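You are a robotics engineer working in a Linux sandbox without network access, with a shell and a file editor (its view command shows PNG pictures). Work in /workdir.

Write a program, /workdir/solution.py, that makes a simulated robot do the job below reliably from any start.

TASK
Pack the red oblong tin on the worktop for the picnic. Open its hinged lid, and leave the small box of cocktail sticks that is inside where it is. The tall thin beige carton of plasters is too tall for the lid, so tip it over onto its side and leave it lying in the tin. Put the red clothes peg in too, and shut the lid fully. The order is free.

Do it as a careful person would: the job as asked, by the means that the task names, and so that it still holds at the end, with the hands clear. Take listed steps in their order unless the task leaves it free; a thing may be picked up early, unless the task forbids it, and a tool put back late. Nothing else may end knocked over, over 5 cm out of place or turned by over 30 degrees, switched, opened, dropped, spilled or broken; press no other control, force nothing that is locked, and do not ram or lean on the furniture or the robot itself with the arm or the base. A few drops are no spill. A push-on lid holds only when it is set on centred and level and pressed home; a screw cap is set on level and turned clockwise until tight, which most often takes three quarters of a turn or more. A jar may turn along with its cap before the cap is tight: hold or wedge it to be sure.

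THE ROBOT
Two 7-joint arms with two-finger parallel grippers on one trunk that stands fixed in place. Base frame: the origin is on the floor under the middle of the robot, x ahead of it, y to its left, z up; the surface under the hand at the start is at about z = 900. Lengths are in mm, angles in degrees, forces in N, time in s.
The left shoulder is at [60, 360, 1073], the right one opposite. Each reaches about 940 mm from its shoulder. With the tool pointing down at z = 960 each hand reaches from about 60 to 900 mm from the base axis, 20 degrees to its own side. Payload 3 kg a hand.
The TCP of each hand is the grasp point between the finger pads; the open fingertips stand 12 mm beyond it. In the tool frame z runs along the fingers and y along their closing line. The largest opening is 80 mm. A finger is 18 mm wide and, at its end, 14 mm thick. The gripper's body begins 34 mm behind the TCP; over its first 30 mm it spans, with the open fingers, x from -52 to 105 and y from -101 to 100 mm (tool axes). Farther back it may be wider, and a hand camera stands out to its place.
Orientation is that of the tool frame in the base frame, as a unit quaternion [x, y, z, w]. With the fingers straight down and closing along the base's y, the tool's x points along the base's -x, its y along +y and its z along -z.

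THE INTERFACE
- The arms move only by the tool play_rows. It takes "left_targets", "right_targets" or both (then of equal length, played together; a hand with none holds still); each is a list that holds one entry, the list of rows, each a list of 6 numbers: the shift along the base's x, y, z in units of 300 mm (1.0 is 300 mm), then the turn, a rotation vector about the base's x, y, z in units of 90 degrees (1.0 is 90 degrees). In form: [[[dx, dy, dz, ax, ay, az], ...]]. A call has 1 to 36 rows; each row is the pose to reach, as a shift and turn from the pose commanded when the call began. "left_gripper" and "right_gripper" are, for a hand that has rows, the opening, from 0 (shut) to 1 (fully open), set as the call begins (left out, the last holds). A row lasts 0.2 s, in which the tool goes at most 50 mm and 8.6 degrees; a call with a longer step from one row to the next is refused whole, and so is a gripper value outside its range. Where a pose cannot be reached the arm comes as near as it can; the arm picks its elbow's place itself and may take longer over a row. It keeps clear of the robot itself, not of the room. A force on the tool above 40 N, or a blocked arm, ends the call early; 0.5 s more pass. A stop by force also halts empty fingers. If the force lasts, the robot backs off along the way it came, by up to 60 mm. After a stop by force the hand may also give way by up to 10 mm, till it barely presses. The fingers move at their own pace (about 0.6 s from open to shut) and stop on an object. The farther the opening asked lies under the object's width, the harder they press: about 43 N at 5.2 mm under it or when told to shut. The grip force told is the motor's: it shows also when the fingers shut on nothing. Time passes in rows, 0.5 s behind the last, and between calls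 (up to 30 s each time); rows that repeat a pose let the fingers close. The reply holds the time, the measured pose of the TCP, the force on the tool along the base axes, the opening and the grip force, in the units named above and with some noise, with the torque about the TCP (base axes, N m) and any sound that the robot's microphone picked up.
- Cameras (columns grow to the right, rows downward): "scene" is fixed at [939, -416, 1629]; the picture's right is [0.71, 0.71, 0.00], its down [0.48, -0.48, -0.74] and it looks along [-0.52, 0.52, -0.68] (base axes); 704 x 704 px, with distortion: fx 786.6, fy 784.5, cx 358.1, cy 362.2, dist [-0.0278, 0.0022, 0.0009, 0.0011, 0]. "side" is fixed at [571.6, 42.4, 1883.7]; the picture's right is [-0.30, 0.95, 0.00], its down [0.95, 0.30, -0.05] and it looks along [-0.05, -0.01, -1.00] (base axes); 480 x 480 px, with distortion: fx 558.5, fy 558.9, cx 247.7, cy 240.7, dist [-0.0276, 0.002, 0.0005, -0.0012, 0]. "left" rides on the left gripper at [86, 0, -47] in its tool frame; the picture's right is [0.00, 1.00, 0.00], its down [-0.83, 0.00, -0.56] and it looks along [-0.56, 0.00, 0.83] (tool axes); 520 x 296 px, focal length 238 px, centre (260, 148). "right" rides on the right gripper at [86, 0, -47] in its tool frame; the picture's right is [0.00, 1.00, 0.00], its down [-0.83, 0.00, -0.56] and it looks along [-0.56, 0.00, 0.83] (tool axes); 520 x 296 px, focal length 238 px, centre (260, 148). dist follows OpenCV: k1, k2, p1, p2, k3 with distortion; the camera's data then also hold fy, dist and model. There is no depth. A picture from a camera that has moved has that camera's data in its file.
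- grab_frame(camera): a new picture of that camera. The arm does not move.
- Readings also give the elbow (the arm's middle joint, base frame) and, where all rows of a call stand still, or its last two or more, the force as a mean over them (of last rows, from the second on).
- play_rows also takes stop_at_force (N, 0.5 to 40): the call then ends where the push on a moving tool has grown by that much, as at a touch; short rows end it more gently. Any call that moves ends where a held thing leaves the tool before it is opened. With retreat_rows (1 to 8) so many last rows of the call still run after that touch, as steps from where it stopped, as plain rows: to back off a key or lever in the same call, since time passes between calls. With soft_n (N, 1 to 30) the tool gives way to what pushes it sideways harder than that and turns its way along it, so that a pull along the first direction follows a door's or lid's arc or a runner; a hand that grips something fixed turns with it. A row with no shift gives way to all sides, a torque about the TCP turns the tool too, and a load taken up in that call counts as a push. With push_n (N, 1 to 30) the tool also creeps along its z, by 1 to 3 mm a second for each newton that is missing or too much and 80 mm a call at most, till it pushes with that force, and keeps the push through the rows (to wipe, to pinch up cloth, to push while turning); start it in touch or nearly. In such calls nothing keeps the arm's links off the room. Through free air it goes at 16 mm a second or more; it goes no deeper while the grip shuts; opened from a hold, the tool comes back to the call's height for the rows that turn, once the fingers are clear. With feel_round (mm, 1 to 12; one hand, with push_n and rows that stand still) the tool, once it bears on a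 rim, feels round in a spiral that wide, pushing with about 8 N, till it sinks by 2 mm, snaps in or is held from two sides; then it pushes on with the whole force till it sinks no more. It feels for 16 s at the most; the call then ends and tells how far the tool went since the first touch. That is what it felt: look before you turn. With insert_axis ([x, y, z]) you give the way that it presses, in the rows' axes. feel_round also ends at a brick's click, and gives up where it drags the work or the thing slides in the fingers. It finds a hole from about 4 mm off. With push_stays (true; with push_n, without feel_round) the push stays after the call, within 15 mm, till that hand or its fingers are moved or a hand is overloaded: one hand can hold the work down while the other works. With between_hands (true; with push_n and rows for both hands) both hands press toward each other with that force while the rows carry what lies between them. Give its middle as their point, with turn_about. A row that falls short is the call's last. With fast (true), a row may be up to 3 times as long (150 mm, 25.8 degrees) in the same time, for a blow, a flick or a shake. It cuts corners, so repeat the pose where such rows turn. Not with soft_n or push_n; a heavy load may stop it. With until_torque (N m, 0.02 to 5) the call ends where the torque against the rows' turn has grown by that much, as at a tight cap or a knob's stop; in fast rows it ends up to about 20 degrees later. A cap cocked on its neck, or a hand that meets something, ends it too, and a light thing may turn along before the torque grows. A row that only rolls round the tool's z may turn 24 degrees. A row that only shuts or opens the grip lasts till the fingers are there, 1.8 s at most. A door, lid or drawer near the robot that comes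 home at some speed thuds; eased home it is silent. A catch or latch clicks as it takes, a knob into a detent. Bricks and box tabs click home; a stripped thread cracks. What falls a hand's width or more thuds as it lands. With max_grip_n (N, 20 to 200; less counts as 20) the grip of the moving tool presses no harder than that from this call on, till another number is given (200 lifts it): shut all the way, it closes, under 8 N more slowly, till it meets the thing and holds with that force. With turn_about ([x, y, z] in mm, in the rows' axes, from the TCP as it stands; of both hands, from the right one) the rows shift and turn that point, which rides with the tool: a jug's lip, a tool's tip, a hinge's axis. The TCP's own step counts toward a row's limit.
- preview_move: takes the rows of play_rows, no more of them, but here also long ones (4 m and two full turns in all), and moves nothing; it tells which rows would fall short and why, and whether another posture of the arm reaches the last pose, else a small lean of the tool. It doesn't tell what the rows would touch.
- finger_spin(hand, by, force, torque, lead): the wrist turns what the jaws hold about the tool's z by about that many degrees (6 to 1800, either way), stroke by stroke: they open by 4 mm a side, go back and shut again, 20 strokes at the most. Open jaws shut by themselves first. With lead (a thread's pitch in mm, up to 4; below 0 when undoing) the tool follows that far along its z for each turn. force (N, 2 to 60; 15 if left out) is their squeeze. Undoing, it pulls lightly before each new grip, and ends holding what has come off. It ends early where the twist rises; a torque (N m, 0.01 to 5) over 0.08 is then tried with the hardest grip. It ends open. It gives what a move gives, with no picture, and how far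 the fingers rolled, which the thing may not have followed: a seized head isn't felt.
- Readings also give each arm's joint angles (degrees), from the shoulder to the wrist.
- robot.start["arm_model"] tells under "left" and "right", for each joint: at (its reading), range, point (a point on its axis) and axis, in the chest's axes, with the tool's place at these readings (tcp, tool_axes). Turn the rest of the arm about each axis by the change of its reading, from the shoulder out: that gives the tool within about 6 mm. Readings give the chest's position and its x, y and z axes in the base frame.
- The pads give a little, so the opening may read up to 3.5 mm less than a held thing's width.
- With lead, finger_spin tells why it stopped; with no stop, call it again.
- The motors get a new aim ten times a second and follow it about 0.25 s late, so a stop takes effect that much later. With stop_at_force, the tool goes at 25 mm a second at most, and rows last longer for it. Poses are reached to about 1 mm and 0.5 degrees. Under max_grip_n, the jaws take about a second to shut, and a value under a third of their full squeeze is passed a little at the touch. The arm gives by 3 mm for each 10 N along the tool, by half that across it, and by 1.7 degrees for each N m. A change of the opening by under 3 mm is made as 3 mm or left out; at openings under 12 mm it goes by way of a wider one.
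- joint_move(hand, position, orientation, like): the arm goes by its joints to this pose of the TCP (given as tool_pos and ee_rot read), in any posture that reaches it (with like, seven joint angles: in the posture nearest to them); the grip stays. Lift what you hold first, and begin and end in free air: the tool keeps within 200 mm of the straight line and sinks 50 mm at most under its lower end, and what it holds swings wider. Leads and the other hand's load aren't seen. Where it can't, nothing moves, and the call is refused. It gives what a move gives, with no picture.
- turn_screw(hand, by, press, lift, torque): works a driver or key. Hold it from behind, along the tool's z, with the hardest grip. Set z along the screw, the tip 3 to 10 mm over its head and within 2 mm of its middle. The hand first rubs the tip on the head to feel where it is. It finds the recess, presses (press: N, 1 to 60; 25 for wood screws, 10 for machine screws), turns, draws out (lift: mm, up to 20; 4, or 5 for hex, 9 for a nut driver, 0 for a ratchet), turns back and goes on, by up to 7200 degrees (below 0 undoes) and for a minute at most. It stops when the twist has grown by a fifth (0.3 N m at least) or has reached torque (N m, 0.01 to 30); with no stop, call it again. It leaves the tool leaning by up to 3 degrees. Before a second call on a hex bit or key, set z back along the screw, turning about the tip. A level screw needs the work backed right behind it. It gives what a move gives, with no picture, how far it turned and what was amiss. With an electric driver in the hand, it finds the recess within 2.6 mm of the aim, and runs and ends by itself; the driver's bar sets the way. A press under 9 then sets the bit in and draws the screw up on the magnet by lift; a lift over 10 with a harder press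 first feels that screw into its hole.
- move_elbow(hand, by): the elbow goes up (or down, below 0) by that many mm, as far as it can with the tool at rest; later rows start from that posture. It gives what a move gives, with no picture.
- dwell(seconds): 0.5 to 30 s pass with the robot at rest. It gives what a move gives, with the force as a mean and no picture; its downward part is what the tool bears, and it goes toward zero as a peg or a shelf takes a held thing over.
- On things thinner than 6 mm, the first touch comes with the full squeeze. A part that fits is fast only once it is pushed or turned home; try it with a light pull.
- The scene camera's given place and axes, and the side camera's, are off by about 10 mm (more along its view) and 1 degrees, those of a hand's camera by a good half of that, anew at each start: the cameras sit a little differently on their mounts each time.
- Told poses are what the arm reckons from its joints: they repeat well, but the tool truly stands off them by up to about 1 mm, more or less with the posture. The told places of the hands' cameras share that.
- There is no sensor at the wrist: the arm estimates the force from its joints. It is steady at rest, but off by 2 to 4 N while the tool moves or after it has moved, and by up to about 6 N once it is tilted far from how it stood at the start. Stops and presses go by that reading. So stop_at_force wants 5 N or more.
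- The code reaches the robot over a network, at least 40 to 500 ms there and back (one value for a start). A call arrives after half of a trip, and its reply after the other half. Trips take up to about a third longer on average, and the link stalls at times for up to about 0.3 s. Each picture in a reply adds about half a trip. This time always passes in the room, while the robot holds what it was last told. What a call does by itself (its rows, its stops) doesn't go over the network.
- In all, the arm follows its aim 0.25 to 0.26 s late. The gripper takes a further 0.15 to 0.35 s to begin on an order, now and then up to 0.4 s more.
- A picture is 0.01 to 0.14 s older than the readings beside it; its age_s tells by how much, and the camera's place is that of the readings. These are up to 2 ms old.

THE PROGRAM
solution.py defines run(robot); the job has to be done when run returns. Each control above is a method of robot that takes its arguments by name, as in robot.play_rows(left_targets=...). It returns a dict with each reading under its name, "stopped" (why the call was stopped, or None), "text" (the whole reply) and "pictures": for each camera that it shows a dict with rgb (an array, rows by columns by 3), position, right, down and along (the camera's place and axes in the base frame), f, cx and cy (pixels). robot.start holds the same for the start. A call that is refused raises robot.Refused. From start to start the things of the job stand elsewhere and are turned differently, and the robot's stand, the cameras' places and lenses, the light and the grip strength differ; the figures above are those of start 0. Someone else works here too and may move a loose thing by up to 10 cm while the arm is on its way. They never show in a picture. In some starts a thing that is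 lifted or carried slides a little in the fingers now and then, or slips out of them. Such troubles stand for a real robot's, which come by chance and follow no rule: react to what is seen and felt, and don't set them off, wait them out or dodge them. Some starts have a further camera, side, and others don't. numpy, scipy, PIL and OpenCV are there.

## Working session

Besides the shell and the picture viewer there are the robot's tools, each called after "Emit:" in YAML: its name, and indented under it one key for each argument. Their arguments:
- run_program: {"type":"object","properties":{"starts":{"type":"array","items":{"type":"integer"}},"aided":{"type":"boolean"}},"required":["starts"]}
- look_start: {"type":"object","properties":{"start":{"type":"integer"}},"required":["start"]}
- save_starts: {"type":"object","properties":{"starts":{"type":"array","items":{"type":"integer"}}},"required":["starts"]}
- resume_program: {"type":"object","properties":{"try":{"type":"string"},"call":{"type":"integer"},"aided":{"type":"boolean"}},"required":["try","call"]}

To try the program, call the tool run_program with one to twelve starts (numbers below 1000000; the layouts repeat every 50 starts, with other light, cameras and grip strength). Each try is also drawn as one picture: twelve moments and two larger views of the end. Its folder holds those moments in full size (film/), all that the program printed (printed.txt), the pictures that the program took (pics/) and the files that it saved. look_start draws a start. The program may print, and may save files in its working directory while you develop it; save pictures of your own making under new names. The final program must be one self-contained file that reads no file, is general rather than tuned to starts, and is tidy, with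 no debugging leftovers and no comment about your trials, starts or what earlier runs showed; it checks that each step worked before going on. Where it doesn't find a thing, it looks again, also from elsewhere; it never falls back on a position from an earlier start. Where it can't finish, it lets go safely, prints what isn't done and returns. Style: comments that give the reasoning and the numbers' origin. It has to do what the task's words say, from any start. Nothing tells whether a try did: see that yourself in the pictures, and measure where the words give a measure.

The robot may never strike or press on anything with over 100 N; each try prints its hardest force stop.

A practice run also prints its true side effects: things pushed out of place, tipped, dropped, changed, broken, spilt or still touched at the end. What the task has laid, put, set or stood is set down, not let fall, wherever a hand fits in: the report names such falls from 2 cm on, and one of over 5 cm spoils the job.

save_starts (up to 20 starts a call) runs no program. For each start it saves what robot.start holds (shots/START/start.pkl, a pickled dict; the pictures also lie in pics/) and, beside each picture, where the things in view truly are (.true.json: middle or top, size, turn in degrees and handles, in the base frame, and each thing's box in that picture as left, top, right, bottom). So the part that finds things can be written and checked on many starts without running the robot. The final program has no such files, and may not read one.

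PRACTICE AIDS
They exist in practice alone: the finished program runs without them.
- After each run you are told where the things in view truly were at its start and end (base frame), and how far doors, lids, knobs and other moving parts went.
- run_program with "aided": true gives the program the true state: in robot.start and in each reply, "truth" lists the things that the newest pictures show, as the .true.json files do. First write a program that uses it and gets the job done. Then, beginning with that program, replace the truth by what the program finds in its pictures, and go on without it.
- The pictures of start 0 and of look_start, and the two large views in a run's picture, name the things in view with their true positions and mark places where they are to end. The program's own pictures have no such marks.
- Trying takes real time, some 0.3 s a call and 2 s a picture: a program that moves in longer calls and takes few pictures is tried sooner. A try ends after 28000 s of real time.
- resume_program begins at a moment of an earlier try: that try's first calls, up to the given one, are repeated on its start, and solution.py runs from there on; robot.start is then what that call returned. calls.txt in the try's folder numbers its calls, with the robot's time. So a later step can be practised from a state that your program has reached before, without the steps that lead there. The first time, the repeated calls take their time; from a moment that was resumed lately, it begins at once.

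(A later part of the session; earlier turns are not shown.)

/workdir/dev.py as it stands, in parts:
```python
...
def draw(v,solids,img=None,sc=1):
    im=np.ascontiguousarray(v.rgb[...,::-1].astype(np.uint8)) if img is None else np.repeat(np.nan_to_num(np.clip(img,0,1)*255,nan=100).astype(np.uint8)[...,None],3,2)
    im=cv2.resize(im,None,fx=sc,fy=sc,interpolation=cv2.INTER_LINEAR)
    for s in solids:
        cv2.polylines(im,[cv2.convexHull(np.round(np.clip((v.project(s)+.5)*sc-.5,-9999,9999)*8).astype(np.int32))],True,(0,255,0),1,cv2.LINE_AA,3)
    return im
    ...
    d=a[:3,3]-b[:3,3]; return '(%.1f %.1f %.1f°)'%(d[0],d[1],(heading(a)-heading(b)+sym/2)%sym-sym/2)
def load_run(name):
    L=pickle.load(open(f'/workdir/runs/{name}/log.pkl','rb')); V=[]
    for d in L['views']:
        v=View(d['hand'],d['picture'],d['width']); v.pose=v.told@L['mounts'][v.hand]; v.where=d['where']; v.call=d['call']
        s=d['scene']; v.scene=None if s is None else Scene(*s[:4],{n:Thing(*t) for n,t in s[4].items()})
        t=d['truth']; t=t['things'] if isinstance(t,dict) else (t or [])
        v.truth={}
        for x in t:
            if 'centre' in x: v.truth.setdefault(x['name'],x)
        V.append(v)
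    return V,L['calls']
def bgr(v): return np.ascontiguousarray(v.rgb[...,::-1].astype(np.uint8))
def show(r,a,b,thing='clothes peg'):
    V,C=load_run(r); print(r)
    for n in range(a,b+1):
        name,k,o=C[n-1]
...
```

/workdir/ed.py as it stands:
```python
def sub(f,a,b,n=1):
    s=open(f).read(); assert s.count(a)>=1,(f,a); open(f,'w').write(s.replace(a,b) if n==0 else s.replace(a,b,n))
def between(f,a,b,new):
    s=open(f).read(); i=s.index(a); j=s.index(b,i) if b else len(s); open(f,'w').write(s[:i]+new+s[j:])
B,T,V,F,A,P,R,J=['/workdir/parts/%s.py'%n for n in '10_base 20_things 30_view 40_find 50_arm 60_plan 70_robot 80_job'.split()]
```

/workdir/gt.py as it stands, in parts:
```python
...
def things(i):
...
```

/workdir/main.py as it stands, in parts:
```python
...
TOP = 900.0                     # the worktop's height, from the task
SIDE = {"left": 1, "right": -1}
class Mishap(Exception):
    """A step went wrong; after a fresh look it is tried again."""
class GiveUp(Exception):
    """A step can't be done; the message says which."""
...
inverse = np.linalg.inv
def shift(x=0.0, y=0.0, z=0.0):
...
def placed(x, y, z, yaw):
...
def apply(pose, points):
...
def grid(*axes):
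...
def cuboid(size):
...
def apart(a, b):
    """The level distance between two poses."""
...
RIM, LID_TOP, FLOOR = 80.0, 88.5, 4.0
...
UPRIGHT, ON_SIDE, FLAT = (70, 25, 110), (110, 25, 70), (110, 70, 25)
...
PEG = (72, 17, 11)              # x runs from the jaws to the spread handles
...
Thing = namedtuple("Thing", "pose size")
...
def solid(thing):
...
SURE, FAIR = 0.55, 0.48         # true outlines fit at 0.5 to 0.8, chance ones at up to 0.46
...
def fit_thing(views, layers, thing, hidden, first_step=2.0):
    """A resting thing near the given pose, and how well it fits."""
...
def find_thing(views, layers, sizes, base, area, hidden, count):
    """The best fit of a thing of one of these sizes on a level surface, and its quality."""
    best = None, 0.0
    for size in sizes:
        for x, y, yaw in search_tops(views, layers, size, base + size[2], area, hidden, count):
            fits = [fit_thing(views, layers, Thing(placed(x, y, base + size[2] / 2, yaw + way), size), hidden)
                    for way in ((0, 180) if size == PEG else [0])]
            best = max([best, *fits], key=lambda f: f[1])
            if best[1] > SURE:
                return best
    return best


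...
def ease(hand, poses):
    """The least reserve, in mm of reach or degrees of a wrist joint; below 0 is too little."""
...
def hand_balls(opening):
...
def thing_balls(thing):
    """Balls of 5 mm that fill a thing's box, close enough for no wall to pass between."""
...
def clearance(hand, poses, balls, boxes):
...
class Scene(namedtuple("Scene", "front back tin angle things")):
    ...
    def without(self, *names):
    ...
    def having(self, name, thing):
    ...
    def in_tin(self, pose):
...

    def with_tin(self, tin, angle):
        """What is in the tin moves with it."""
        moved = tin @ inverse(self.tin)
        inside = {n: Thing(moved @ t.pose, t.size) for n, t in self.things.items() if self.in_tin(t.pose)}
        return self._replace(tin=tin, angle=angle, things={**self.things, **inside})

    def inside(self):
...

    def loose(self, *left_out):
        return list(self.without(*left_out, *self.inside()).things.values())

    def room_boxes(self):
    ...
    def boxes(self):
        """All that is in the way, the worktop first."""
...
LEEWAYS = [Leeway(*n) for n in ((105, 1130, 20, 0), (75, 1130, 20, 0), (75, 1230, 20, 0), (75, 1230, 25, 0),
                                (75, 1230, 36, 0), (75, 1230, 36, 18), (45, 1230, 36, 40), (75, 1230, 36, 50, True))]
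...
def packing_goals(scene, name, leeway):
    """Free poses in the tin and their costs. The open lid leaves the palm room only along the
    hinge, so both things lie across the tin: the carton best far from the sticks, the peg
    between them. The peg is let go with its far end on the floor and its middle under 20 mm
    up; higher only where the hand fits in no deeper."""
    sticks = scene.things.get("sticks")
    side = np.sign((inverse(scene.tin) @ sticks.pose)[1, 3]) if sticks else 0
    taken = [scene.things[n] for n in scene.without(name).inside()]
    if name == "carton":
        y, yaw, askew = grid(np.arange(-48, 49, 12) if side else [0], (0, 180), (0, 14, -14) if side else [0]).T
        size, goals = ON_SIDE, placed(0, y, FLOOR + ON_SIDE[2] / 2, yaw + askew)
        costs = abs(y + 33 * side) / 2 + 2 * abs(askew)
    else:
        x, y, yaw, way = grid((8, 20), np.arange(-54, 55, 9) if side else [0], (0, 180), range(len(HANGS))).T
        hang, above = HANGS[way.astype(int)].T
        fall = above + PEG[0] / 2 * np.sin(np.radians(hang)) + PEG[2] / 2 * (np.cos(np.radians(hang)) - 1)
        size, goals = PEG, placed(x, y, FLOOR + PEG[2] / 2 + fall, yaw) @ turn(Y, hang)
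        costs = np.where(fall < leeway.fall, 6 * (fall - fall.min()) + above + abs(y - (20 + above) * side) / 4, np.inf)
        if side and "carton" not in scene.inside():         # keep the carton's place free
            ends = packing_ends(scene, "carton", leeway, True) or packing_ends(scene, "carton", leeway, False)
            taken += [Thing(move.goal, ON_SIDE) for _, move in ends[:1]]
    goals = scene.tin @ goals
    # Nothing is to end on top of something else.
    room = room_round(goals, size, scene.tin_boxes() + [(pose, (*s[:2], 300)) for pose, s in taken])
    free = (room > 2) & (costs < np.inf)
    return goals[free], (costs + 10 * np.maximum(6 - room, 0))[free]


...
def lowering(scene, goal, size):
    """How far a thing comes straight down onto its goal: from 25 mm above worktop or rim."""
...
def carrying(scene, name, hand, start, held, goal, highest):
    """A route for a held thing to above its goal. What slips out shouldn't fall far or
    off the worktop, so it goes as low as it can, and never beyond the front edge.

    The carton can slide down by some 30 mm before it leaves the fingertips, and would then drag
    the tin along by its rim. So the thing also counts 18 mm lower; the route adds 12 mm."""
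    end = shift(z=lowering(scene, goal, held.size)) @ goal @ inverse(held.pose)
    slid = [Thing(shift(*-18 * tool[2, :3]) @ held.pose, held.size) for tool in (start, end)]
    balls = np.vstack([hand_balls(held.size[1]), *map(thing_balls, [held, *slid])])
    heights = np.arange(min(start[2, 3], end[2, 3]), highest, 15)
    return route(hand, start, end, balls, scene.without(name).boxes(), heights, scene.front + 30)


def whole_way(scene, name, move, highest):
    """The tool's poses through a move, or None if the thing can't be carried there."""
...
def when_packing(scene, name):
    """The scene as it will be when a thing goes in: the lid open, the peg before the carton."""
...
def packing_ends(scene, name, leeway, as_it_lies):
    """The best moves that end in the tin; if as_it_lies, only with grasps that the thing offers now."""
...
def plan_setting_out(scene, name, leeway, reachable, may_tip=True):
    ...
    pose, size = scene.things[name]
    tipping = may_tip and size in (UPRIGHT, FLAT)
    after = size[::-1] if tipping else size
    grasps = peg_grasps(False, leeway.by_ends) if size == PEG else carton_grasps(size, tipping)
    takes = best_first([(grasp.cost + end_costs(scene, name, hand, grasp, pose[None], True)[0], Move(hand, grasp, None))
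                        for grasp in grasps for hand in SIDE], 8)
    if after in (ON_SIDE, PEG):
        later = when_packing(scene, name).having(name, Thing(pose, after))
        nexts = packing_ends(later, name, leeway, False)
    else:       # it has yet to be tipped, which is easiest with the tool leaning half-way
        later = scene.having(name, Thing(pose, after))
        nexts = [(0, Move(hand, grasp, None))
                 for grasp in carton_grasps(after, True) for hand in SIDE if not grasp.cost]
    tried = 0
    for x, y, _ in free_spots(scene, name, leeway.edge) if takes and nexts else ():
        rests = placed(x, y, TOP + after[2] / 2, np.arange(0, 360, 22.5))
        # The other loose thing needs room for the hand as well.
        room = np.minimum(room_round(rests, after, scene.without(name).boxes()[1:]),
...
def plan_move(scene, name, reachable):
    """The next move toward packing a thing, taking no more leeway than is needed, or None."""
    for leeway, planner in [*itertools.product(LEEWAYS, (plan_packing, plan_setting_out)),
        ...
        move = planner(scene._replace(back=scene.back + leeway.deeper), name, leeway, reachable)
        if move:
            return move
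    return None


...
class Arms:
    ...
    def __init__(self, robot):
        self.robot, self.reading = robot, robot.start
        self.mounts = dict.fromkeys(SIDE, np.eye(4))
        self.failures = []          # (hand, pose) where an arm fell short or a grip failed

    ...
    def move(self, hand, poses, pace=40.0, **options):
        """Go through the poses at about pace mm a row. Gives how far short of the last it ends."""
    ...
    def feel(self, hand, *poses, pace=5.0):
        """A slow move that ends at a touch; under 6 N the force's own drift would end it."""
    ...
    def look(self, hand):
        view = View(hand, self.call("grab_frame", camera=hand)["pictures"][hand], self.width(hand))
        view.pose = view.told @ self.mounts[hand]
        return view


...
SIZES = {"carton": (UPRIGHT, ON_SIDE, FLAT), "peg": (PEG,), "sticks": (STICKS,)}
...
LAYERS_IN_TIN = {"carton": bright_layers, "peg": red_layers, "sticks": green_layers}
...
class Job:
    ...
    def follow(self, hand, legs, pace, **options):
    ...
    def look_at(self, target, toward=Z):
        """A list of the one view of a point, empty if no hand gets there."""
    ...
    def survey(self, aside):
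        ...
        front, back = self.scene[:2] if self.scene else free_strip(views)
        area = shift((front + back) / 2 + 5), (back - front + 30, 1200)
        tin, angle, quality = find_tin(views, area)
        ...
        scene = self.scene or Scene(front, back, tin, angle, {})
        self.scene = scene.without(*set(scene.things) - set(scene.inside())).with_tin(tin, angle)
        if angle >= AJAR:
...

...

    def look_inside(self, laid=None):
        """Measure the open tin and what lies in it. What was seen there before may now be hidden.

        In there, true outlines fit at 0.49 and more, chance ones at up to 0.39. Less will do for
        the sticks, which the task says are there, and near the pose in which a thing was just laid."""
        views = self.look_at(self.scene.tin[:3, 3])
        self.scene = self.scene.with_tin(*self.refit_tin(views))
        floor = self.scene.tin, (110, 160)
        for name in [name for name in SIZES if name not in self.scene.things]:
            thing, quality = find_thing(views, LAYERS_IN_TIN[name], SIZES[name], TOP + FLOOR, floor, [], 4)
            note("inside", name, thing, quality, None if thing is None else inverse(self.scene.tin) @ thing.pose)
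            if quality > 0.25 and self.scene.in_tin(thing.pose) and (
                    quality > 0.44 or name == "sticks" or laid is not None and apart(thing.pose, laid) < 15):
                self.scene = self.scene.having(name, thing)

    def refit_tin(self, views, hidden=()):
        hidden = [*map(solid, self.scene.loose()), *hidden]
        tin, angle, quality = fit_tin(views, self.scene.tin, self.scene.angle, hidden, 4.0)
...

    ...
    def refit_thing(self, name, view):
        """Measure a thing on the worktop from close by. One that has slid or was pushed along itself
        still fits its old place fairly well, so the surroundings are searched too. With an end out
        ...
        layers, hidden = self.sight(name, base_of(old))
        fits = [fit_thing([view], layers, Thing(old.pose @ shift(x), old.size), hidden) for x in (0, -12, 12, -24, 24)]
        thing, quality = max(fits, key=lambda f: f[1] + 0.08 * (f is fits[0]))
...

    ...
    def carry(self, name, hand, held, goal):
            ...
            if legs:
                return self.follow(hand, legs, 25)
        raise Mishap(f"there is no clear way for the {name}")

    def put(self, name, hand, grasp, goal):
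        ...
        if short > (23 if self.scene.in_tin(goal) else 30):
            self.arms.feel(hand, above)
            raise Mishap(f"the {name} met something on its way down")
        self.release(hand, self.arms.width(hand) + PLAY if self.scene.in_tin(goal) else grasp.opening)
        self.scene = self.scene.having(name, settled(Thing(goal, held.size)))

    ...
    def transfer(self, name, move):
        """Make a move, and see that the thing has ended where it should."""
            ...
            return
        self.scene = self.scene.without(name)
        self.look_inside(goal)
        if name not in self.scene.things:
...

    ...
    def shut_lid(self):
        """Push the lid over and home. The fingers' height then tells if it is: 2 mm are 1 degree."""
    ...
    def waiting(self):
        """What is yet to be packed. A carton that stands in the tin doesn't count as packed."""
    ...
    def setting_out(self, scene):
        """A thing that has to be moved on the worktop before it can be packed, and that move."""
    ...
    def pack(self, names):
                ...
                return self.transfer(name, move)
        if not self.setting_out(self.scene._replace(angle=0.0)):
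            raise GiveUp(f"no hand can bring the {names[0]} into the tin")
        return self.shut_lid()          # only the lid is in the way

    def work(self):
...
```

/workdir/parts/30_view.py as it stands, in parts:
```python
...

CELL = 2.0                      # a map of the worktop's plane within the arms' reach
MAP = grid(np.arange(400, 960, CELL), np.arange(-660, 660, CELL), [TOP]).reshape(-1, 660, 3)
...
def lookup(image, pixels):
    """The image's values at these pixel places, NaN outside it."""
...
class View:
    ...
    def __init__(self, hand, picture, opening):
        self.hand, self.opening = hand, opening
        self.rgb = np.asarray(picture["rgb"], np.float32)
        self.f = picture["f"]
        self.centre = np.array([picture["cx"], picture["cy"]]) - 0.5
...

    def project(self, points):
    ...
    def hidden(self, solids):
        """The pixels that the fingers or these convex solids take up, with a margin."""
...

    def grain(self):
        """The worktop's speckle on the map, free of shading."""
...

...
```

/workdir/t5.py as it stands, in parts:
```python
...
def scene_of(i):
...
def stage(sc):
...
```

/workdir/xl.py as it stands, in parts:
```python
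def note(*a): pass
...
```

View /workdir/my/a.png

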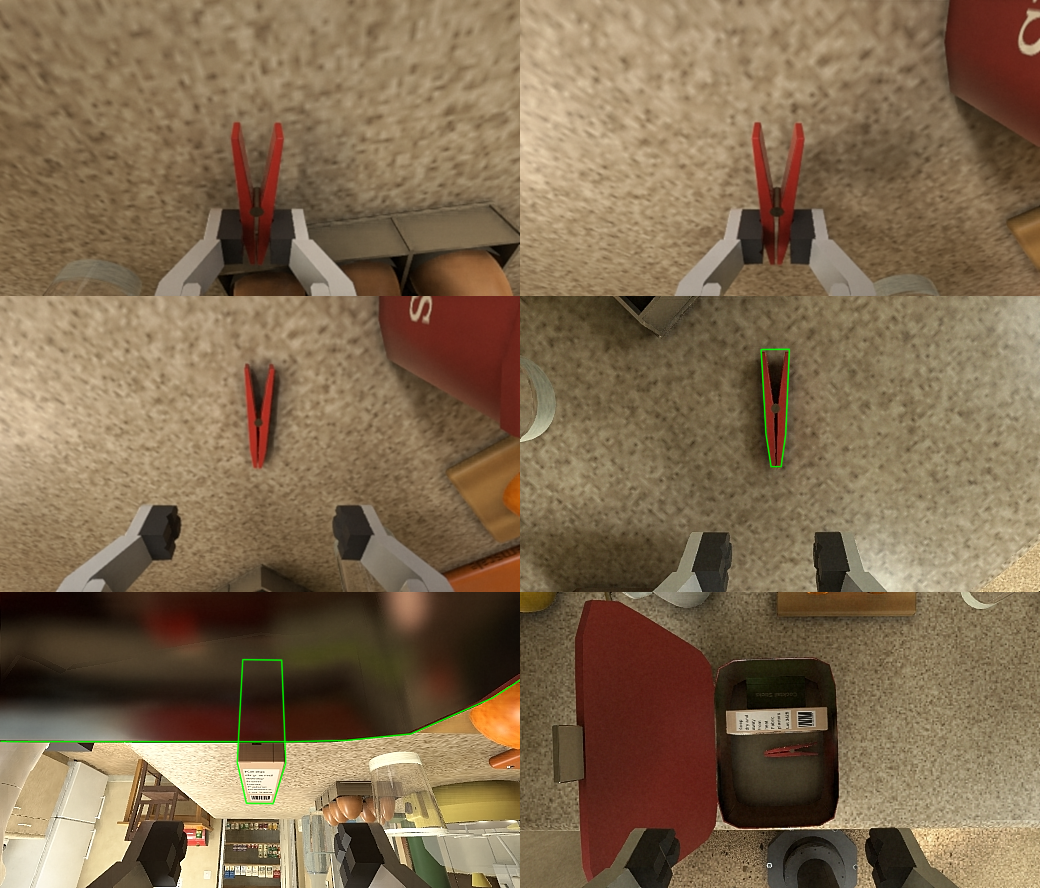

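```bash
cd /workdir && cp -r parts my/parts_027 && cat > x7.py <<'EOF'
from ed import *
# white balance
sub(V,'''CELL = 2.0 ''','''WORKTOP = (145, 122, 90)        # its colour in a camera without a cast
CELL = 2.0 ''')
sub(V,'''        self.rgb = np.asarray(picture["rgb"], np.float32)
''','''        self.rgb = self.raw = np.asarray(picture["rgb"], np.float32)
''')
open(V,'a').write('''
def white_balance(views, front, back):
    """The gains that take out each hand camera's colour cast: most of the free strip is bare worktop."""
    strip = MAP[(front < MAP[:, 0, 0]) & (MAP[:, 0, 0] < back)]
    gains = {}
    for hand in SIDE:
        colours = [lookup(view.raw, view.project(strip)) for view in views if view.hand == hand]
        gains[hand] = np.float32(WORKTOP / np.nanmedian(colours, (0, 1, 2)))
    for view in views:
        view.rgb = view.raw * gains[view.hand]
    return gains

''')
sub(V,'''    def grain(self):''','''    def shows(self, points, solids):
        """The share of the points that are in the picture and not hidden."""
        return np.mean(lookup(np.float32(self.hidden(solids)), self.project(points)) < 0.5)

    def grain(self):''')
sub(R,'''        self.mounts = dict.fromkeys(SIDE, np.eye(4))
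''','''        self.mounts, self.gains = dict.fromkeys(SIDE, np.eye(4)), dict.fromkeys(SIDE, 1)
''')
sub(R,'''        view.pose = view.told @ self.mounts[hand]
''','''        view.pose, view.rgb = view.told @ self.mounts[hand], view.raw * self.gains[hand]
''')
sub(J,'''        area = shift((front + back) / 2 + 5)''','''        self.arms.gains = white_balance(views, front, back)
        area = shift((front + back) / 2 + 5)''')
# all sizes
sub(F,'''            if best[1] > SURE:
                return best
''','''            if best[1] > SURE:      # another size may still fit better
                break
''')
# memory
sub(J,'''scene.without(*set(scene.things) - set(scene.inside())).with_tin(tin, angle)''','''scene.without(*self.waiting()).with_tin(tin, angle)''')
between(J,'''    def look_inside(''','''    def refit_tin(''','''    def look_inside(self, laid=None):
        """Measure the open tin and what lies in it. What was seen there before may now be hidden.

        In there, true outlines fit at 0.49 and more, chance ones at up to 0.42. Less will do for the
        sticks at first, which the task says are there, and near the pose in which a thing was just laid."""
        views = self.look_at(self.scene.tin[:3, 3])
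        self.scene = self.scene.with_tin(*self.refit_tin(views))
        floor = self.scene.tin, (110, 160)
        for name in [name for name in SIZES if name not in self.scene.outside()]:
            thing, quality = find_thing(views, LAYERS_IN_TIN[name], SIZES[name], TOP + FLOOR, floor, [], 4)
            note("inside", name, thing, quality, None if thing is None else inverse(self.scene.tin) @ thing.pose)
            if quality > 0.25 and self.scene.within_walls(thing):
                expected = name == "sticks" or laid is not None and apart(thing.pose, laid) < 15
                if quality > 0.44 or expected and name not in self.scene.things:
                    self.scene = self.scene.having(name, thing)

''')
sub(P,'''    def loose(self, *left_out):
        return list(self.without(*left_out, *self.inside()).things.values())
''','''    def outside(self):
        return [n for n in self.things if n not in self.inside()]

    def loose(self, *left_out):
        return [self.things[n] for n in self.outside() if n not in left_out]
''')
sub(P,'''    def with_tin(self''','''    def within_walls(self, thing):
        """With 4 mm for the error of the fits."""
        return (abs(apply(inverse(self.tin), solid(thing))[:, :2]) < (67, 91)).all()

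    def with_tin(self''')
sub(J,'''        fits = [fit_thing([view], layers, Thing(old.pose @ shift(x)''','''        note("shows", view.shows(thing_balls(old)[:, :3], hidden))
        if view.shows(thing_balls(old)[:, :3], hidden) < 0.2:       # it is in the tin or behind it
            return old
        fits = [fit_thing([view], layers, Thing(old.pose @ shift(x)''')
sub(J,'''"""Measure a thing on the worktop from close by.''','''"""Measure a thing from close by.''')
# goals
sub(P,'''        y, yaw, askew = grid(np.arange(-48, 49, 12) if side else [0], (0, 180), (0, 14, -14) if side else [0]).T
        size, goals = ON_SIDE, placed(0, y, FLOOR + ON_SIDE[2] / 2, yaw + askew)
        costs = abs(y + 33 * side) / 2 + 2 * abs(askew)
''','''        y, yaw, askew = grid(np.arange(-36, 37, 12) if side else [0], (0, 180), (0, 14, -14) if side else [0]).T
        size, goals = ON_SIDE, placed(0, y, FLOOR + ON_SIDE[2] / 2, yaw + askew)
        # The rim curves in toward the corners, so no edge of the carton may lie beyond 50 mm from the middle.
        beyond = abs(apply(goals, cuboid(size))[..., 1]).max(1) > 50
        costs = np.where(beyond, np.inf, abs(y + 33 * side) / 2 + 2 * abs(askew))
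''')
# pivoting carton
sub(P,'''    The carton can slide down by some 30 mm before it leaves the fingertips, and would then drag
    the tin along by its rim. So the thing also counts 18 mm lower; the route adds 12 mm."""
    end = shift(z=lowering(scene, goal, held.size)) @ goal @ inverse(held.pose)
    slid = [Thing(shift(*-18 * tool[2, :3]) @ held.pose, held.size) for tool in (start, end)]
''','''    The carton can slide down by some 30 mm before it leaves the fingertips, and would then drag
    the tin along by its rim. So the thing also counts 18 mm lower; the route adds 12 mm. Held
    off its middle, the carton can swing down too, by about as much again as it is held off."""
    end = shift(z=lowering(scene, goal, held.size)) @ goal @ inverse(held.pose)
    sag = 18 + (apart(end, goal) if scene.in_tin(goal) and held.size != PEG else 0)
    slid = [Thing(shift(*-sag * tool[2, :3]) @ held.pose, held.size) for tool in (start, end)]
''')
sub(J,'''                return self.follow(hand, legs, 25)
''','''                self.follow(hand, legs[:2], 25)
                return self.follow(hand, legs[2:], 5, stop_at_force=6)
''')
# blocked goal
sub(J,'''            self.arms.feel(hand, above)
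            raise Mishap(f"the {name} met''','''            self.arms.feel(hand, above)
            if self.scene.in_tin(goal):
                self.scene = self.scene.having("obstacle", Thing(shift(*goal[:2, 3], TOP), (10, 10, 1)))
            raise Mishap(f"the {name} met''')
sub(J,'''        if not self.setting_out(self.scene._replace(angle=0.0)):
            raise GiveUp(f"no hand can bring the {names[0]} into the tin")
        return self.shut_lid()          # only the lid is in the way
''','''        if "obstacle" in self.scene.things:         # there is no other place, so that one is tried again
            self.scene = self.scene.without("obstacle")
        elif self.setting_out(self.scene._replace(angle=0.0)):      # only the lid is in the way
            self.shut_lid()
        else:
            raise GiveUp(f"no hand can bring the {names[0]} into the tin")
''')
sub(J,'''            if move:
                return self.transfer(name, move)
''','''            if move:
                self.transfer(name, move)
                return
''')
sub(J,'''                self.follow(hand, legs[:2], 25)
                return self.follow(hand, legs[2:], 5, stop_at_force=6)
''','''                self.follow(hand, legs[:2], 25)
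                self.follow(hand, legs[2:], 5, stop_at_force=6)
                return
''')
sub('/workdir/dev.py',"""        V.append(v)
    return V,L['calls']""","""        V.append(v)
    sc=next((v.scene for v in V if v.scene is not None),None)
    if sc is not None and balance:
        G=white_balance(V[:8],sc.front,sc.back)
        for v in V: v.rgb=v.raw*G[v.hand]
    return V,L['calls']""")
sub('/workdir/dev.py',"def load_run(name):","def load_run(name,balance=True):")
sub('/workdir/dev.py',"def bgr(v): return np.ascontiguousarray(v.rgb[...,::-1].astype(np.uint8))","def bgr(v): return np.ascontiguousarray(v.raw[...,::-1].astype(np.uint8))")
sub('/workdir/dev.py',"im=np.ascontiguousarray(v.rgb[...,::-1].astype(np.uint8)) if img","im=bgr(v) if img")
EOF
python3 x7.py && sh build.sh && tail -20 parts/30_view.py && cat plan_all.sh t35.py; ls t3*.py; grep -n "plan_move" t*.py | head
```

```text
1560 solution.py
    front = np.argmax(bare.mean(1) > 0.5) + 2       # the window blurs each border by 4 mm or so
    depths = np.cumprod(bare[front + 5:], 0).sum(0) * CELL + 10
    # Shorter runs end at the things of the job, longer ones pass between the crockery.
    if np.mean(depths > 200) < 0.25:
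        raise Mishap("the worktop wasn't made out")
    return MAP[front, 0, 0], MAP[front, 0, 0] + np.percentile(depths[depths > 200], 25)



def white_balance(views, front, back):
    """The gains that take out each hand camera's colour cast: most of the free strip is bare worktop."""
    strip = MAP[(front < MAP[:, 0, 0]) & (MAP[:, 0, 0] < back)]
    gains = {}
    for hand in SIDE:
        colours = [lookup(view.raw, view.project(strip)) for view in views if view.hand == hand]
        gains[hand] = np.float32(WORKTOP / np.nanmedian(colours, (0, 1, 2)))
    for view in views:
        view.rgb = view.raw * gains[view.hand]
    return gains

export OMP_NUM_THREADS=1; python3 -c "import dev"; (timeout 1500 python3 t5.py $(seq 0 2 39) > my/p0.txt 2>&1 & sleep 2; timeout 1500 python3 t5.py $(seq 1 2 39) > my/p1.txt 2>&1; wait); sort -n my/p0.txt my/p1.txt > my/p.txt
from t5 import *
def synth(seed):
    rng=np.random.default_rng(seed); U=rng.uniform; d=rng.choice([0,50])
    while True:
        tin=placed(U(560,705)+d,np.clip(rng.normal(-15,105),-265,180),TOP,U(-180,180))
        if 800+d-apply(tin,BODY)[:,0].max()>22 and 800+d-apply(lid_pose(tin,105),LID)[:,0].max()>-15 and tin[0,3]<712: break
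    body=[(tin@shift(z=40),(130,180,80)),(lid_pose(tin,105)@shift(z=84),(130,180,9))]
    while True:
        c=Thing(placed(U(525,735)+d,U(130,475),955,U(-180,180)),UPRIGHT)
        if room_round(c.pose[None],UPRIGHT,body)[0]>20 and 800+d-solid(c)[:,0].max()>45: break
    while True:
        p=Thing(placed(U(530,757)+d,U(-472,-70),905.5,U(-180,180)),PEG)
        if room_round(p.pose[None],PEG,body)[0]>19 and 800+d-solid(p)[:,0].max()>20: break
    return Scene(510+d,800+d,tin,0.,{'carton':c,'peg':p})
if __name__=='__main__':
  for i in map(int,sys.argv[1:]):
    sc=synth(i); t0=time.time(); out='%d d%d (%.0f %.0f %.0f)'%(i,sc.front-510,*sc.tin[:2,3],heading(sc.tin))
    sc,o=stage(sc); out+=o
    for mn,a,e in ((leading,0,68),(pushing,68,104),(shutting,105,0)):
        try: out+=' %.1s%d/%d'%plan_lid(sc._replace(angle=a),mn,e,ok)
        except GiveUp: out+=' LIDFAILS'
    out+=' |'+pack(opened(sc,1))
    print(out,'%.0fs'%(time.time()-t0),flush=True)
t3.py
t30.py
t31.py
t32.py
t33.py
t34.py
t35.py
t36.py
t37.py
t38.py
t39.py
t32.py:4:m=plan_move(s,'peg',lambda *a:True); print(m and (m.hand,m.grasp.reach[:3,3],m.grasp.reach[:3,2],m.grasp.width,m.goal[:3,3]),time.time()-t)
t5.py:26:            m=plan_move(sc,n,ok)
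t5.py:39:            m=plan_move(s2,n,ok)
t7.py:10:    m=plan_move(sc,'carton',ok); sc=sc.having('carton',settled(Thing(m.goal,UPRIGHT)))
t7.py:12:        sc=sc._replace(angle=OPEN).having('sticks',Thing(sc.tin@shift(0,63*int(sys.argv[3]),16.5),STICKS)); m=plan_move(sc,'carton',ok); sc=sc.having('carton',Thing(m.goal,ON_SIDE))
```

```bash
cd /workdir && python3 - <<'EOF'
from ed import *
sub(V,"25)\n\n\n\ndef white_balance","25)\n\n\ndef white_balance")
sub(J,'''        self.scene = self.scene.without(name)
        self.look_inside(goal)''','''        self.scene = self.scene.without(name, "obstacle")
        self.look_inside(goal)''')
EOF
cp my/p.txt my/p_027.txt; cat t5.py; time sh plan_all.sh; cut -c1-260 my/p.txt
```

```text
from dev import *
def scene_of(i):
    tin,c,p=true_scene(i)
    d=pickle.load(open('my/d.pkl','rb'))[i]
    return Scene(510+d,800+d,tin,0.,{'carton':c,'peg':p})
ok=lambda h,w:True
def lev(sc,n,m):
    for k,(_,hi,_,dp,_) in [(0,LEEWAYS[0]),(1,LEEWAYS[2]),(2,LEEWAYS[-3]),(3,LEEWAYS[-2]),(4,LEEWAYS[-1])]:
        s2=sc._replace(back=sc.back+dp)
        if sc.in_tin(m.goal): s2=when_packing(s2,n)
        if end_costs(s2,n,m.hand,m.grasp,m.goal[None],False)[0]<np.inf and end_costs(s2,n,m.hand,m.grasp,sc.things[n].pose[None],True)[0]<np.inf and whole_way(s2,n,m,hi): return k
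def desc(sc,n,m):
    k=lev(sc,n,m); k='' if k==0 else '!%s'%k
    if sc.in_tin(m.goal):
        y=(inverse(sc.tin)@m.goal)[1,3]
        return ('C%s%.0fd%.0f'%(m.hand[0],m.grasp.cost,35-m.grasp.hold[2,3]) if n=='carton' else 'P%s%.0f'%(m.hand[0],m.goal[2,3]-909.5))+'@%.0f'%y+k
    return '%s%s%.0f'%(n[0],m.hand[0],m.grasp.cost)+k+('e%.0f'%(m.goal[0,3]-sc.front) if m.goal[0,3]-sc.front<100 else '')
def after(sc,n,m):
    t=settled(Thing(m.goal,sc.things[n].size))
    if sc.in_tin(t.pose): t.pose[2,3]=TOP+FLOOR+t.size[2]/2
    return sc.having(n,t)
def stage(sc):
    out=''
    for _ in range(5):
        for n in('carton','peg'):
            m=plan_move(sc,n,ok)
            if m is None: out+=' %s-none'%n
            elif not sc.in_tin(m.goal):
                out+=' '+desc(sc,n,m); sc=after(sc,n,m); break
        else: break
    return sc,out
def pack(s2):
    out=''
    for _ in range(7):
        W=[n for n in ('peg','carton') if n not in s2.inside()]
        if not W: return out
        if len(W)==2 and carton_first(s2): W=W[::-1]
        for n in W:
            m=plan_move(s2,n,ok)
            if m: out+=' '+desc(s2,n,m); s2=after(s2,n,m); break
        else: break
    return out+' FAILS'
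def opened(sc,sd=1): return sc._replace(angle=OPEN).having('sticks',Thing(sc.tin@shift(0,63*sd,16.5),STICKS))
if __name__=='__main__':
  for i in map(int,sys.argv[1:]):
    sc=scene_of(i); t0=time.time(); out='%d (%.0f %.0f %.0f)'%(i,*sc.tin[:2,3],heading(sc.tin))
    sc,o=stage(sc); out+=o
    for mn,a,e in ((leading,0,68),(pushing,68,104),(shutting,105,0)):
        try: out+=' %.1s%d/%d'%plan_lid(sc._replace(angle=a),mn,e,ok)
        except GiveUp: out+=' LIDFAILS'
    for sd in (1,-1)[:1+(i%4==2)]: out+=' |'+pack(opened(sc,sd))
    print(out,'%.0fs'%(time.time()-t0),flush=True)
Still running in the background as job /tmp/bash_jobs.1000/fac14f879f04 (pid 11585).
```

```bash
cd /workdir; tail -48 /tmp/bash_jobs.1000/fac14f879f04/stderr; cut -c1-200 my/p.txt; echo; diff <(sed 's/ [0-9]*s$//' my/p_027.txt) <(sed 's/ [0-9]*s$//' my/p.txt) | grep '^<' | cut -c1-200
```

```text
real	17m21.301s
user	21m45.794s
sys	0m22.597s
0 (595 -84 52) cr10 pr16 l-5/180 r-5/0 r0/0 | Pl19@18 Cl0d19@-36 7s
1 (703 23 -175) cl0 pr11 l5/0 l20/0 l30/180 | Pl19@18 Cl0d22@-36 6s
2 (626 -14 -96) cl0 pr21 l-5/0 l-5/0 l-5/0 | Pr19@18 Cr0d22@-36 | Pr19@-18 Cr0d22@36 28s
3 (698 -178 67) cl10 pr60!2 r-5/0 r-5/0 r-5/0 | Pr34@27!1 Cr23d19@-12 24s
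4 (566 -116 -164) cl0 l0/0 r-5/180 r0/0 | Pr19@18 cr0 Cr0d19@-36 30s
5 (590 23 -171) cl10 r-5/0 l0/0 l10/0 | Pr19@18 Cl0d22@-36 8s
6 (707 175 -84) cl5e75 cr0 pr3 l-5/0 l-5/0 l-5/0 | Pl19@18 Cl23d19@-36 | Pl19@-18 Cl23d19@12 31s
7 (656 -20 77) cl10 pr30 pl26 r-5/0 r-5/0 r-5/0 | Pl19@18 Cl0d19@-36 13s
8 (628 70 -146) cl0 pr60!2 l-5/0 l-5/0 l5/0 | Pr19@18 Cl0d22@-36 11s
9 (562 -197 -6) cl10 pr8 r5/0 r-5/0 l-10/0 | Pr19@18 Cr5d19@-36 8s
10 (682 -53 15) cl0 pl12e75 r-5/0 r-5/0 r-5/0 | Cl0d15@24 Pr34@-27 | Cl0d15@36 Pr34@-27 728s
11 (597 67 7) cl10 pr21 r-5/0 l-5/0 r-5/0 | Pr19@18 Cl5d19@-36 7s
12 (576 58 -176) cl0 pr8 r-5/0 l-5/0 l5/0 | Pr19@18 Cl0d22@-36 13s
13 (593 -261 172) cl10 pr17 r-10/0 r-5/0 r-5/0 | Pr19@18 Cr0d22@-36 11s
14 (627 34 36) cl5 l-5/0 l-5/0 l-5/0 | Pr19@18 Cl5d15@-36 | Pr19@-18 Cl0d15@36 12s
15 (614 -118 -85) cr5 pr26 r-5/180 r-5/180 l-5/0 | Pr19@18 Cr0d22@-36 17s
16 (682 -39 -122) cr10 pr26 r0/180 r15/180 r20/180 | Pr19@18 Cr0d22@-36 27s
17 (660 -53 -86) cr0 pr3 r-5/180 l-15/0 l-5/0 | Pr19@18 Cr0d22@-36 13s
18 (659 58 172) cl5 pl3 l-5/0 l10/0 l15/0 | Pl19@18 Cl0d22@-36 | Pl19@-18 Cl0d22@36 10s
19 (670 -54 -101) cl10 r-5/180 r10/180 l-5/0 | Pr19@18 Cr0d19@-36 16s
20 (663 69 -18) cl0 l-5/0 l-5/0 l-5/0 | Pr19@0 Cl5d19@-36 6s
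21 (577 46 -173) cl5 pr8 r-5/0 l-5/0 l5/0 | Pr19@18 Cl0d22@-36 8s
22 (653 -20 -122) cr10 pr30!3 pr26 l-5/0 l-5/0 l15/0 | Pr19@18 Cr0d19@-36 | Pr19@-18 Cr0d19@36 22s
23 (673 104 -55) cl0 pr16 l-5/0 l-5/0 l-5/0 | Pr19@-9 Cr0d22@-36 7s
24 (703 33 22) cl5 l-10/0 l-10/0 l-5/0 | pr3 Pl19@27 Cl5d19@0 12s
25 (651 38 127) cl10 pr8 l-5/180 l10/180 r30/0 | Pr19@18 Cl0d22@-36 8s
26 (566 9 -180) cl10 pr8 r-5/0 l0/0 l5/0 | Pr19@18 Cl0d22@-36 | Pr19@-18 Cl0d22@36 12s
27 (639 128 -88) cl0 pr8 l-5/0 l-5/0 l-5/0 | Pr19@9 Cr0d22@-36 17s
28 (605 62 145) cl10 pr8 r-5/0 l5/180 r20/0 | Pr19@18 Cl0d19@-36 14s
29 (621 44 -131) cl5 pl12 l-5/0 l-5/0 l-5/0 | Pr19@18 cl5 Cl0d22@-36 46s
30 (668 -67 -11) cr5 pl69e75 r-5/0 r-5/0 r-5/0 | pr8 Pr20@-9 Cr23d19@-36 | pr8 Pr20@-18 Cr23d19@12 38s
31 (565 -141 -91) cl10 pr3 l-10/0 r-5/180 l-5/0 | Pr19@18 Cr5d15@-36 7s
32 (629 -94 -161) cr5 pr11 r-5/180 r5/180 r10/0 | Pr19@18 Cl9d19@-36 10s
33 (603 -65 47) cl10 l-5/180 l-5/180 l-5/180 | Pr19@18 Cl0d19@-36 7s
34 (676 -96 -125) cl5 r-5/180 r10/180 r15/180 | Pr19@18 Cr0d22@-36 | Pr19@-18 Cr0d22@12 12s
35 (620 -89 -122) cr10 r-5/180 r0/180 l-5/0 | Pr19@18 Cr0d22@-36 29s
36 (661 74 -2) cl5 pr3 l-5/0 l-5/0 l-5/0 | Pl20@18 Cl9d15@-36 5s
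37 (594 -114 132) cl0 pr60 pr8 r-5/0 r-5/0 r-5/0 | Pr19@18 Cl0d22@-36 31s
38 (689 12 19) cl0 pr21 l-10/0 l-10/0 l-5/0 | Pr19@27 Cl5d19@0 | Pr19@-9 Cl0d15@36 11s
39 (637 -119 82) cl5 pr26!3 pr26 r-5/0 r-5/0 r-5/0 | Pl19@18 Cl5d19@-24 8s

< 0 (595 -84 52) cr10 pr16 l-10/180 r0/0 r0/0 | Pl19@18 Cl0d19@-36
< 1 (703 23 -175) cl0 pr11 l10/0 l20/0 l30/180 | Pl19@18 Cl0d22@-36
< 2 (626 -14 -96) cl0 pr21 l-10/0 l-10/0 l-10/0 | Pr19@18 Cr0d22@-36 | Pr19@-18 Cr0d22@36
< 3 (698 -178 67) cl10 pr60!2 r0/0 r-10/0 r0/0 | Pr34@27!1 Cr23d19@-12
< 4 (566 -116 -164) cl0 l0/0 r-10/180 r0/0 | Pr19@18 cr0 Cr0d19@-36
< 5 (590 23 -171) cl10 l-10/0 l0/0 l10/0 | Pr19@18 Cl0d22@-36
< 6 (707 175 -84) cl5e75 cr0 pr3 l-10/0 l-10/0 l-10/0 | Pl19@18 Cl23d19@-36 | Pl19@-18 Cl23d19@12
< 7 (656 -20 77) cl10 pr30 pl26 r-10/0 r-10/0 r-10/0 | Pl19@18 Cl0d19@-36
< 8 (628 70 -146) cl0 pr60!2 l-10/0 l0/0 l10/0 | Pr19@18 Cl0d22@-36
< 9 (562 -197 -6) cl10 pr8 r0/0 r0/0 l-10/0 | Pr19@18 Cr5d19@-36
< 10 (682 -53 15) cr10 pl12e75 r-10/0 r-10/0 l-10/0 | Cl0d15@24 Pr34@-27 | Cl0d15@36 Pr34@-27
< 11 (597 67 7) cl10 pr21 l0/0 l-10/0 l0/0 | Pr19@18 Cl5d19@-36
< 12 (576 58 -176) cl0 pr8 l-10/0 l0/0 l0/0 | Pr19@18 Cl0d22@-36
< 13 (593 -261 172) cl10 pr17 r-10/0 r-10/0 r0/0 | Pr19@18 Cr0d22@-36
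< 14 (627 34 36) cl5 l0/0 l-10/0 l-10/180 | Pr19@18 Cl5d15@-36 | Pr19@-18 Cl0d15@36
< 15 (614 -118 -85) cr5 pr26 r-10/180 r-10/180 l-10/0 | Pr19@18 Cr0d22@-36
< 16 (682 -39 -122) cr10 pr26 r0/180 r20/180 r20/180 | Pr19@18 Cr0d22@-36
< 17 (660 -53 -86) cr0 pr3 r-10/180 l-20/0 l-10/0 | Pr19@18 Cr0d22@-36
< 18 (659 58 172) cl5 pl3 l0/0 l10/0 l20/0 | Pl19@18 Cl0d22@-36 | Pl19@-18 Cl0d22@36
< 19 (670 -54 -101) cl10 r0/180 r10/180 l-10/0 | Pr19@18 Cr0d19@-36
< 20 (663 69 -18) cl0 l-10/0 l0/0 l0/0 | Pr19@0 Cl5d19@-36
< 21 (577 46 -173) cl5 pr8 l-10/0 l0/0 l0/0 | Pr19@18 Cl0d22@-36
< 22 (653 -20 -122) cr10 pr30!3 pr26 l-10/0 l-10/0 l10/0 | Pr19@18 Cr0d19@-36 | Pr19@-18 Cr0d19@36
< 23 (673 104 -55) cl0 pr16 l-10/0 l-10/0 l0/0 | Pr19@-9 Cr0d22@-36
< 24 (703 33 22) cl5 l-10/0 l-10/0 l-10/0 | pr3 Pl19@27 Cl5d19@0
< 25 (651 38 127) cl10 pr8 l0/180 l10/180 r30/0 | Pr19@18 Cl0d22@-36
< 26 (566 9 -180) cl10 pr8 l-10/0 l0/0 r10/0 | Pr19@18 Cl0d22@-36 | Pr19@-18 Cl0d22@36
< 27 (639 128 -88) cl0 pr8 l0/0 l-10/0 l0/0 | Pr19@9 Cr0d22@-36
< 28 (605 62 145) cl10 pr8 l-10/180 l0/180 r20/0 | Pr19@18 Cl0d19@-36
< 29 (621 44 -131) cl5 pl12 l-10/0 l-10/0 l0/0 | Pr19@18 cl5 Cl0d22@-36
< 30 (668 -67 -11) cl0 pl65e75 r-10/0 r-10/0 l-10/0 | pr8 Pr19@-45 Cl14d19@-12 | pr8 Pr20@-18 Cl14d15@36
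< 31 (565 -141 -91) cl10 pr3 l-10/0 l-10/0 l-10/0 | Pr19@18 Cr5d15@-36
< 32 (629 -94 -161) cr5 pr11 r-10/180 r10/180 r10/0 | Pr19@18 Cl9d19@-36
< 33 (603 -65 47) cl10 l-10/180 l-10/180 l0/180 | Pr19@18 Cl0d19@-36
< 34 (676 -96 -125) cl5 r0/180 r10/180 r20/180 | Pr19@18 Cr0d22@-36 | Pr19@-18 Cr0d22@12
< 35 (620 -89 -122) cr10 r-10/180 r0/180 r10/180 | Pr19@18 Cr0d22@-36
< 36 (661 74 -2) cl5 pr3 l0/0 l-10/0 l0/0 | Pl20@18 Cl9d15@-36
< 37 (594 -114 132) cl0 pr60 pr8 r-10/0 r-10/0 r-10/0 | Pr19@18 Cl0d22@-36
< 38 (689 12 19) cl0 pr21 l-10/0 l-10/0 l-10/0 | Pr19@27 Cl5d19@0 | Pr19@-9 Cl0d15@36
< 39 (637 -119 82) cl5 pr26!3 pr26 r0/0 r-10/0 r0/0 | Pl19@18 Cl5d19@-24
```

```bash
cd /workdir && grep -E '^(10|30|29) ' my/p_027.txt; cat > x8.py <<'EOF'
from t5 import *
import main as M
sc=scene_of(10)
def traced(name):
    f=getattr(M,name)
    def g(scene,n,leeway,*a,**k):
        t=time.time(); r=f(scene,n,leeway,*a,**k); print(name,n,tuple(leeway),'ang',scene.angle,r is not None,'%.1fs'%(time.time()-t),flush=True); return r
    setattr(M,name,g)
for n in('plan_packing','plan_setting_out'): traced(n)
sc,o=stage(sc); print(o)
EOF
OMP_NUM_THREADS=1 timeout 240 python3 x8.py
```

```text
10 (682 -53 15) cr10 pl12e75 r-10/0 r-10/0 l-10/0 | Cl0d15@24 Pr34@-27 | Cl0d15@36 Pr34@-27 45s
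29 (621 44 -131) cl5 pl12 l-10/0 l-10/0 l0/0 | Pr19@18 cl5 Cl0d22@-36 50s
30 (668 -67 -11) cl0 pl65e75 r-10/0 r-10/0 l-10/0 | pr8 Pr19@-45 Cl14d19@-12 | pr8 Pr20@-18 Cl14d15@36 18s
plan_packing carton (105, 1130, 20, 0, False) ang 0.0 False 0.0s
plan_setting_out carton (105, 1130, 20, 0, False) ang 0.0 False 23.0s
plan_packing carton (75, 1130, 20, 0, False) ang 0.0 False 0.0s
plan_setting_out carton (75, 1130, 20, 0, False) ang 0.0 False 27.8s
plan_packing carton (75, 1230, 20, 0, False) ang 0.0 False 0.0s
plan_setting_out carton (75, 1230, 20, 0, False) ang 0.0 False 43.2s
plan_packing carton (75, 1230, 25, 0, False) ang 0.0 False 0.0s
plan_setting_out carton (75, 1230, 25, 0, False) ang 0.0 False 43.0s
plan_packing carton (75, 1230, 36, 0, False) ang 0.0 False 0.0s
plan_setting_out carton (75, 1230, 36, 0, False) ang 0.0 False 42.8s
plan_packing carton (75, 1230, 36, 18, False) ang 0.0 False 0.0s
plan_setting_out carton (75, 1230, 36, 18, False) ang 0.0 True 0.8s
plan_packing carton (105, 1130, 20, 0, False) ang 0.0 False 0.2s
plan_setting_out carton (105, 1130, 20, 0, False) ang 0.0 False 21.7s
plan_packing carton (75, 1130, 20, 0, False) ang 0.0 False 0.2s
plan_setting_out carton (75, 1130, 20, 0, False) ang 0.0 False 31.0s
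plan_packing carton (75, 1230, 20, 0, False) ang 0.0 False 0.2s
```

```bash
cd /workdir && cat > x8.py <<'EOF'
from t5 import *
import main as M
sc=scene_of(10)
later=when_packing(sc,'carton').having('carton',Thing(sc.things['carton'].pose,ON_SIDE))
for lw in (LEEWAYS[0],LEEWAYS[5]):
  s=later._replace(back=later.back+lw.deeper)
  for c,m in packing_ends(s,'carton',lw,False)[:8]:
    held=Thing(inverse(m.grasp.hold),ON_SIDE)
    end=shift(z=lowering(s,m.goal,ON_SIDE))@m.goal@m.grasp.hold
    t=time.time(); r=[carrying(s,'carton',m.hand,end,held,m.goal,h) is not None for h in (1130,1230)]
    balls=np.vstack([hand_balls(25),thing_balls(held)])
    H=shift(z=np.arange(0,200,25))@end
    print(lw.deeper,'%.0f'%c,m.hand,m.grasp.hold[:3,3],m.grasp.hold[:3,2],(inverse(s.tin)@m.goal)[:2,3],end[:3,3],r,'%.2f'%(time.time()-t),ease(m.hand,H).round(),clearance(m.hand,H[:,None],balls,s.without('carton').boxes())[:,0].round())
EOF
OMP_NUM_THREADS=1 timeout 240 python3 x8.py
```

```text
0 47 right [-36.   0.  20.] [ 0.17  0.   -0.98] [-0.  0.] [ 716.77  -43.68 1060.  ] [False, False] 0.46 [  4.  -4. -12. -22. -31. -42. -53. -65.] [15. 21. 27. 33. 39. 47. 59. 77.]
0 47 right [36.  0. 20.] [-0.17  0.   -0.98] [-0.  0.] [ 716.77  -43.68 1060.  ] [False, False] 0.46 [  4.  -4. -12. -22. -31. -42. -53. -65.] [15. 21. 27. 33. 39. 47. 59. 77.]
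18 9 right [-18.   0.  20.] [ 0.  0. -1.] [-0.  0.] [ 699.39  -48.34 1060.  ] [True, True] 0.02 [ 32.  32.  32.  32.  23.  12.   0. -12.] [15. 21. 27. 33. 39. 47. 59. 77.]
18 9 right [18.  0. 20.] [ 0.  0. -1.] [-0.  0.] [ 699.39  -48.34 1060.  ] [True, True] 0.02 [ 32.  32.  32.  32.  23.  12.   0. -12.] [15. 21. 27. 33. 39. 47. 59. 77.]
18 14 right [-18.   0.  20.] [-0.17  0.   -0.98] [-0.  0.] [ 664.61  -57.66 1060.  ] [True, True] 0.02 [ 32.  32.  32.  27.  17.   5.  -7. -19.] [15. 21. 27. 33. 39. 47. 59. 77.]
18 14 right [18.  0. 20.] [ 0.17  0.   -0.98] [-0.  0.] [ 664.61  -57.66 1060.  ] [True, True] 0.02 [ 32.  32.  32.  27.  17.   5.  -7. -19.] [15. 21. 27. 33. 39. 47. 59. 77.]
18 28 left [18.  0. 20.] [ 0.17  0.   -0.98] [-0.  0.] [ 664.61  -57.66 1060.  ] [True, True] 0.02 [ 11.   4.  -5. -14. -24. -34. -45. -57.] [15. 21. 27. 33. 39. 47. 59. 77.]
18 28 left [-18.   0.  20.] [-0.17  0.   -0.98] [-0.  0.] [ 664.61  -57.66 1060.  ] [True, True] 0.02 [ 11.   4.  -5. -14. -24. -34. -45. -57.] [15. 21. 27. 33. 39. 47. 59. 77.]
18 47 right [-36.   0.  20.] [ 0.17  0.   -0.98] [-0.  0.] [ 716.77  -43.68 1060.  ] [False, False] 0.46 [  4.  -4. -12. -22. -31. -42. -53. -65.] [15. 21. 27. 33. 39. 47. 59. 77.]
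18 47 right [36.  0. 20.] [-0.17  0.   -0.98] [-0.  0.] [ 716.77  -43.68 1060.  ] [False, False] 0.46 [  4.  -4. -12. -22. -31. -42. -53. -65.] [15. 21. 27. 33. 39. 47. 59. 77.]
```

```bash
cd /workdir && python3 - <<'EOF'
from ed import *
sub(P,'''        nexts = packing_ends(later, name, leeway, False)
    else: ''','''        # It saves much searching to leave out the moves that fail even from right above their goals.
        nexts = [(cost, move) for cost, move in packing_ends(later, name, leeway, False)
                 if whole_way(later.having(name, Thing(shift(z=RIM) @ move.goal, after)), name, move, leeway.height)]
    else: ''')
EOF
python3 -c "import dev"; export OMP_NUM_THREADS=1; (timeout 500 python3 t5.py 10 3 6 20 & timeout 500 python3 t5.py 30 24 38 39 23 36; wait)
```

```text
30 (668 -67 -11) cr5 pl69e75 r-5/0 r-5/0 r-5/0 | pr8 Pr20@-9 Cr23d19@-36 | pr8 Pr20@-18 Cr23d19@12 20s
24 (703 33 22) cl5 l-10/0 l-10/0 l-5/0 | pr3 Pl19@27 Cl5d19@0 10s
38 (689 12 19) cl0 pr21 l-10/0 l-10/0 l-5/0 | Pr19@27 Cl5d19@0 | Pr19@-9 Cl0d15@36 12s
10 (682 -53 15) cl0 pl12e75 r-5/0 r-5/0 r-5/0 | Cl0d15@24 Pr34@-27 | Cl0d15@36 Pr34@-27 45s
39 (637 -119 82) cl5 pr26!3 pr26 r-5/0 r-5/0 r-5/0 | Pl19@18 Cl5d19@-24 9s
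23 (673 104 -55) cl0 pr16 l-5/0 l-5/0 l-5/0 | Pr19@-9 Cr0d22@-36 7s
36 (661 74 -2) cl5 pr3 l-5/0 l-5/0 l-5/0 | Pl20@18 Cl9d15@-36 6s
3 (698 -178 67) cl10 pr60!2 r-5/0 r-5/0 r-5/0 | Pr34@27!1 Cr23d19@-12 23s
6 (707 175 -84) cl5e75 cr0 pr3 l-5/0 l-5/0 l-5/0 | Pl19@18 Cl23d19@-36 | Pl19@-18 Cl23d19@12 30s
20 (663 69 -18) cl0 l-5/0 l-5/0 l-5/0 | Pr19@0 Cl5d19@-36 7s
```

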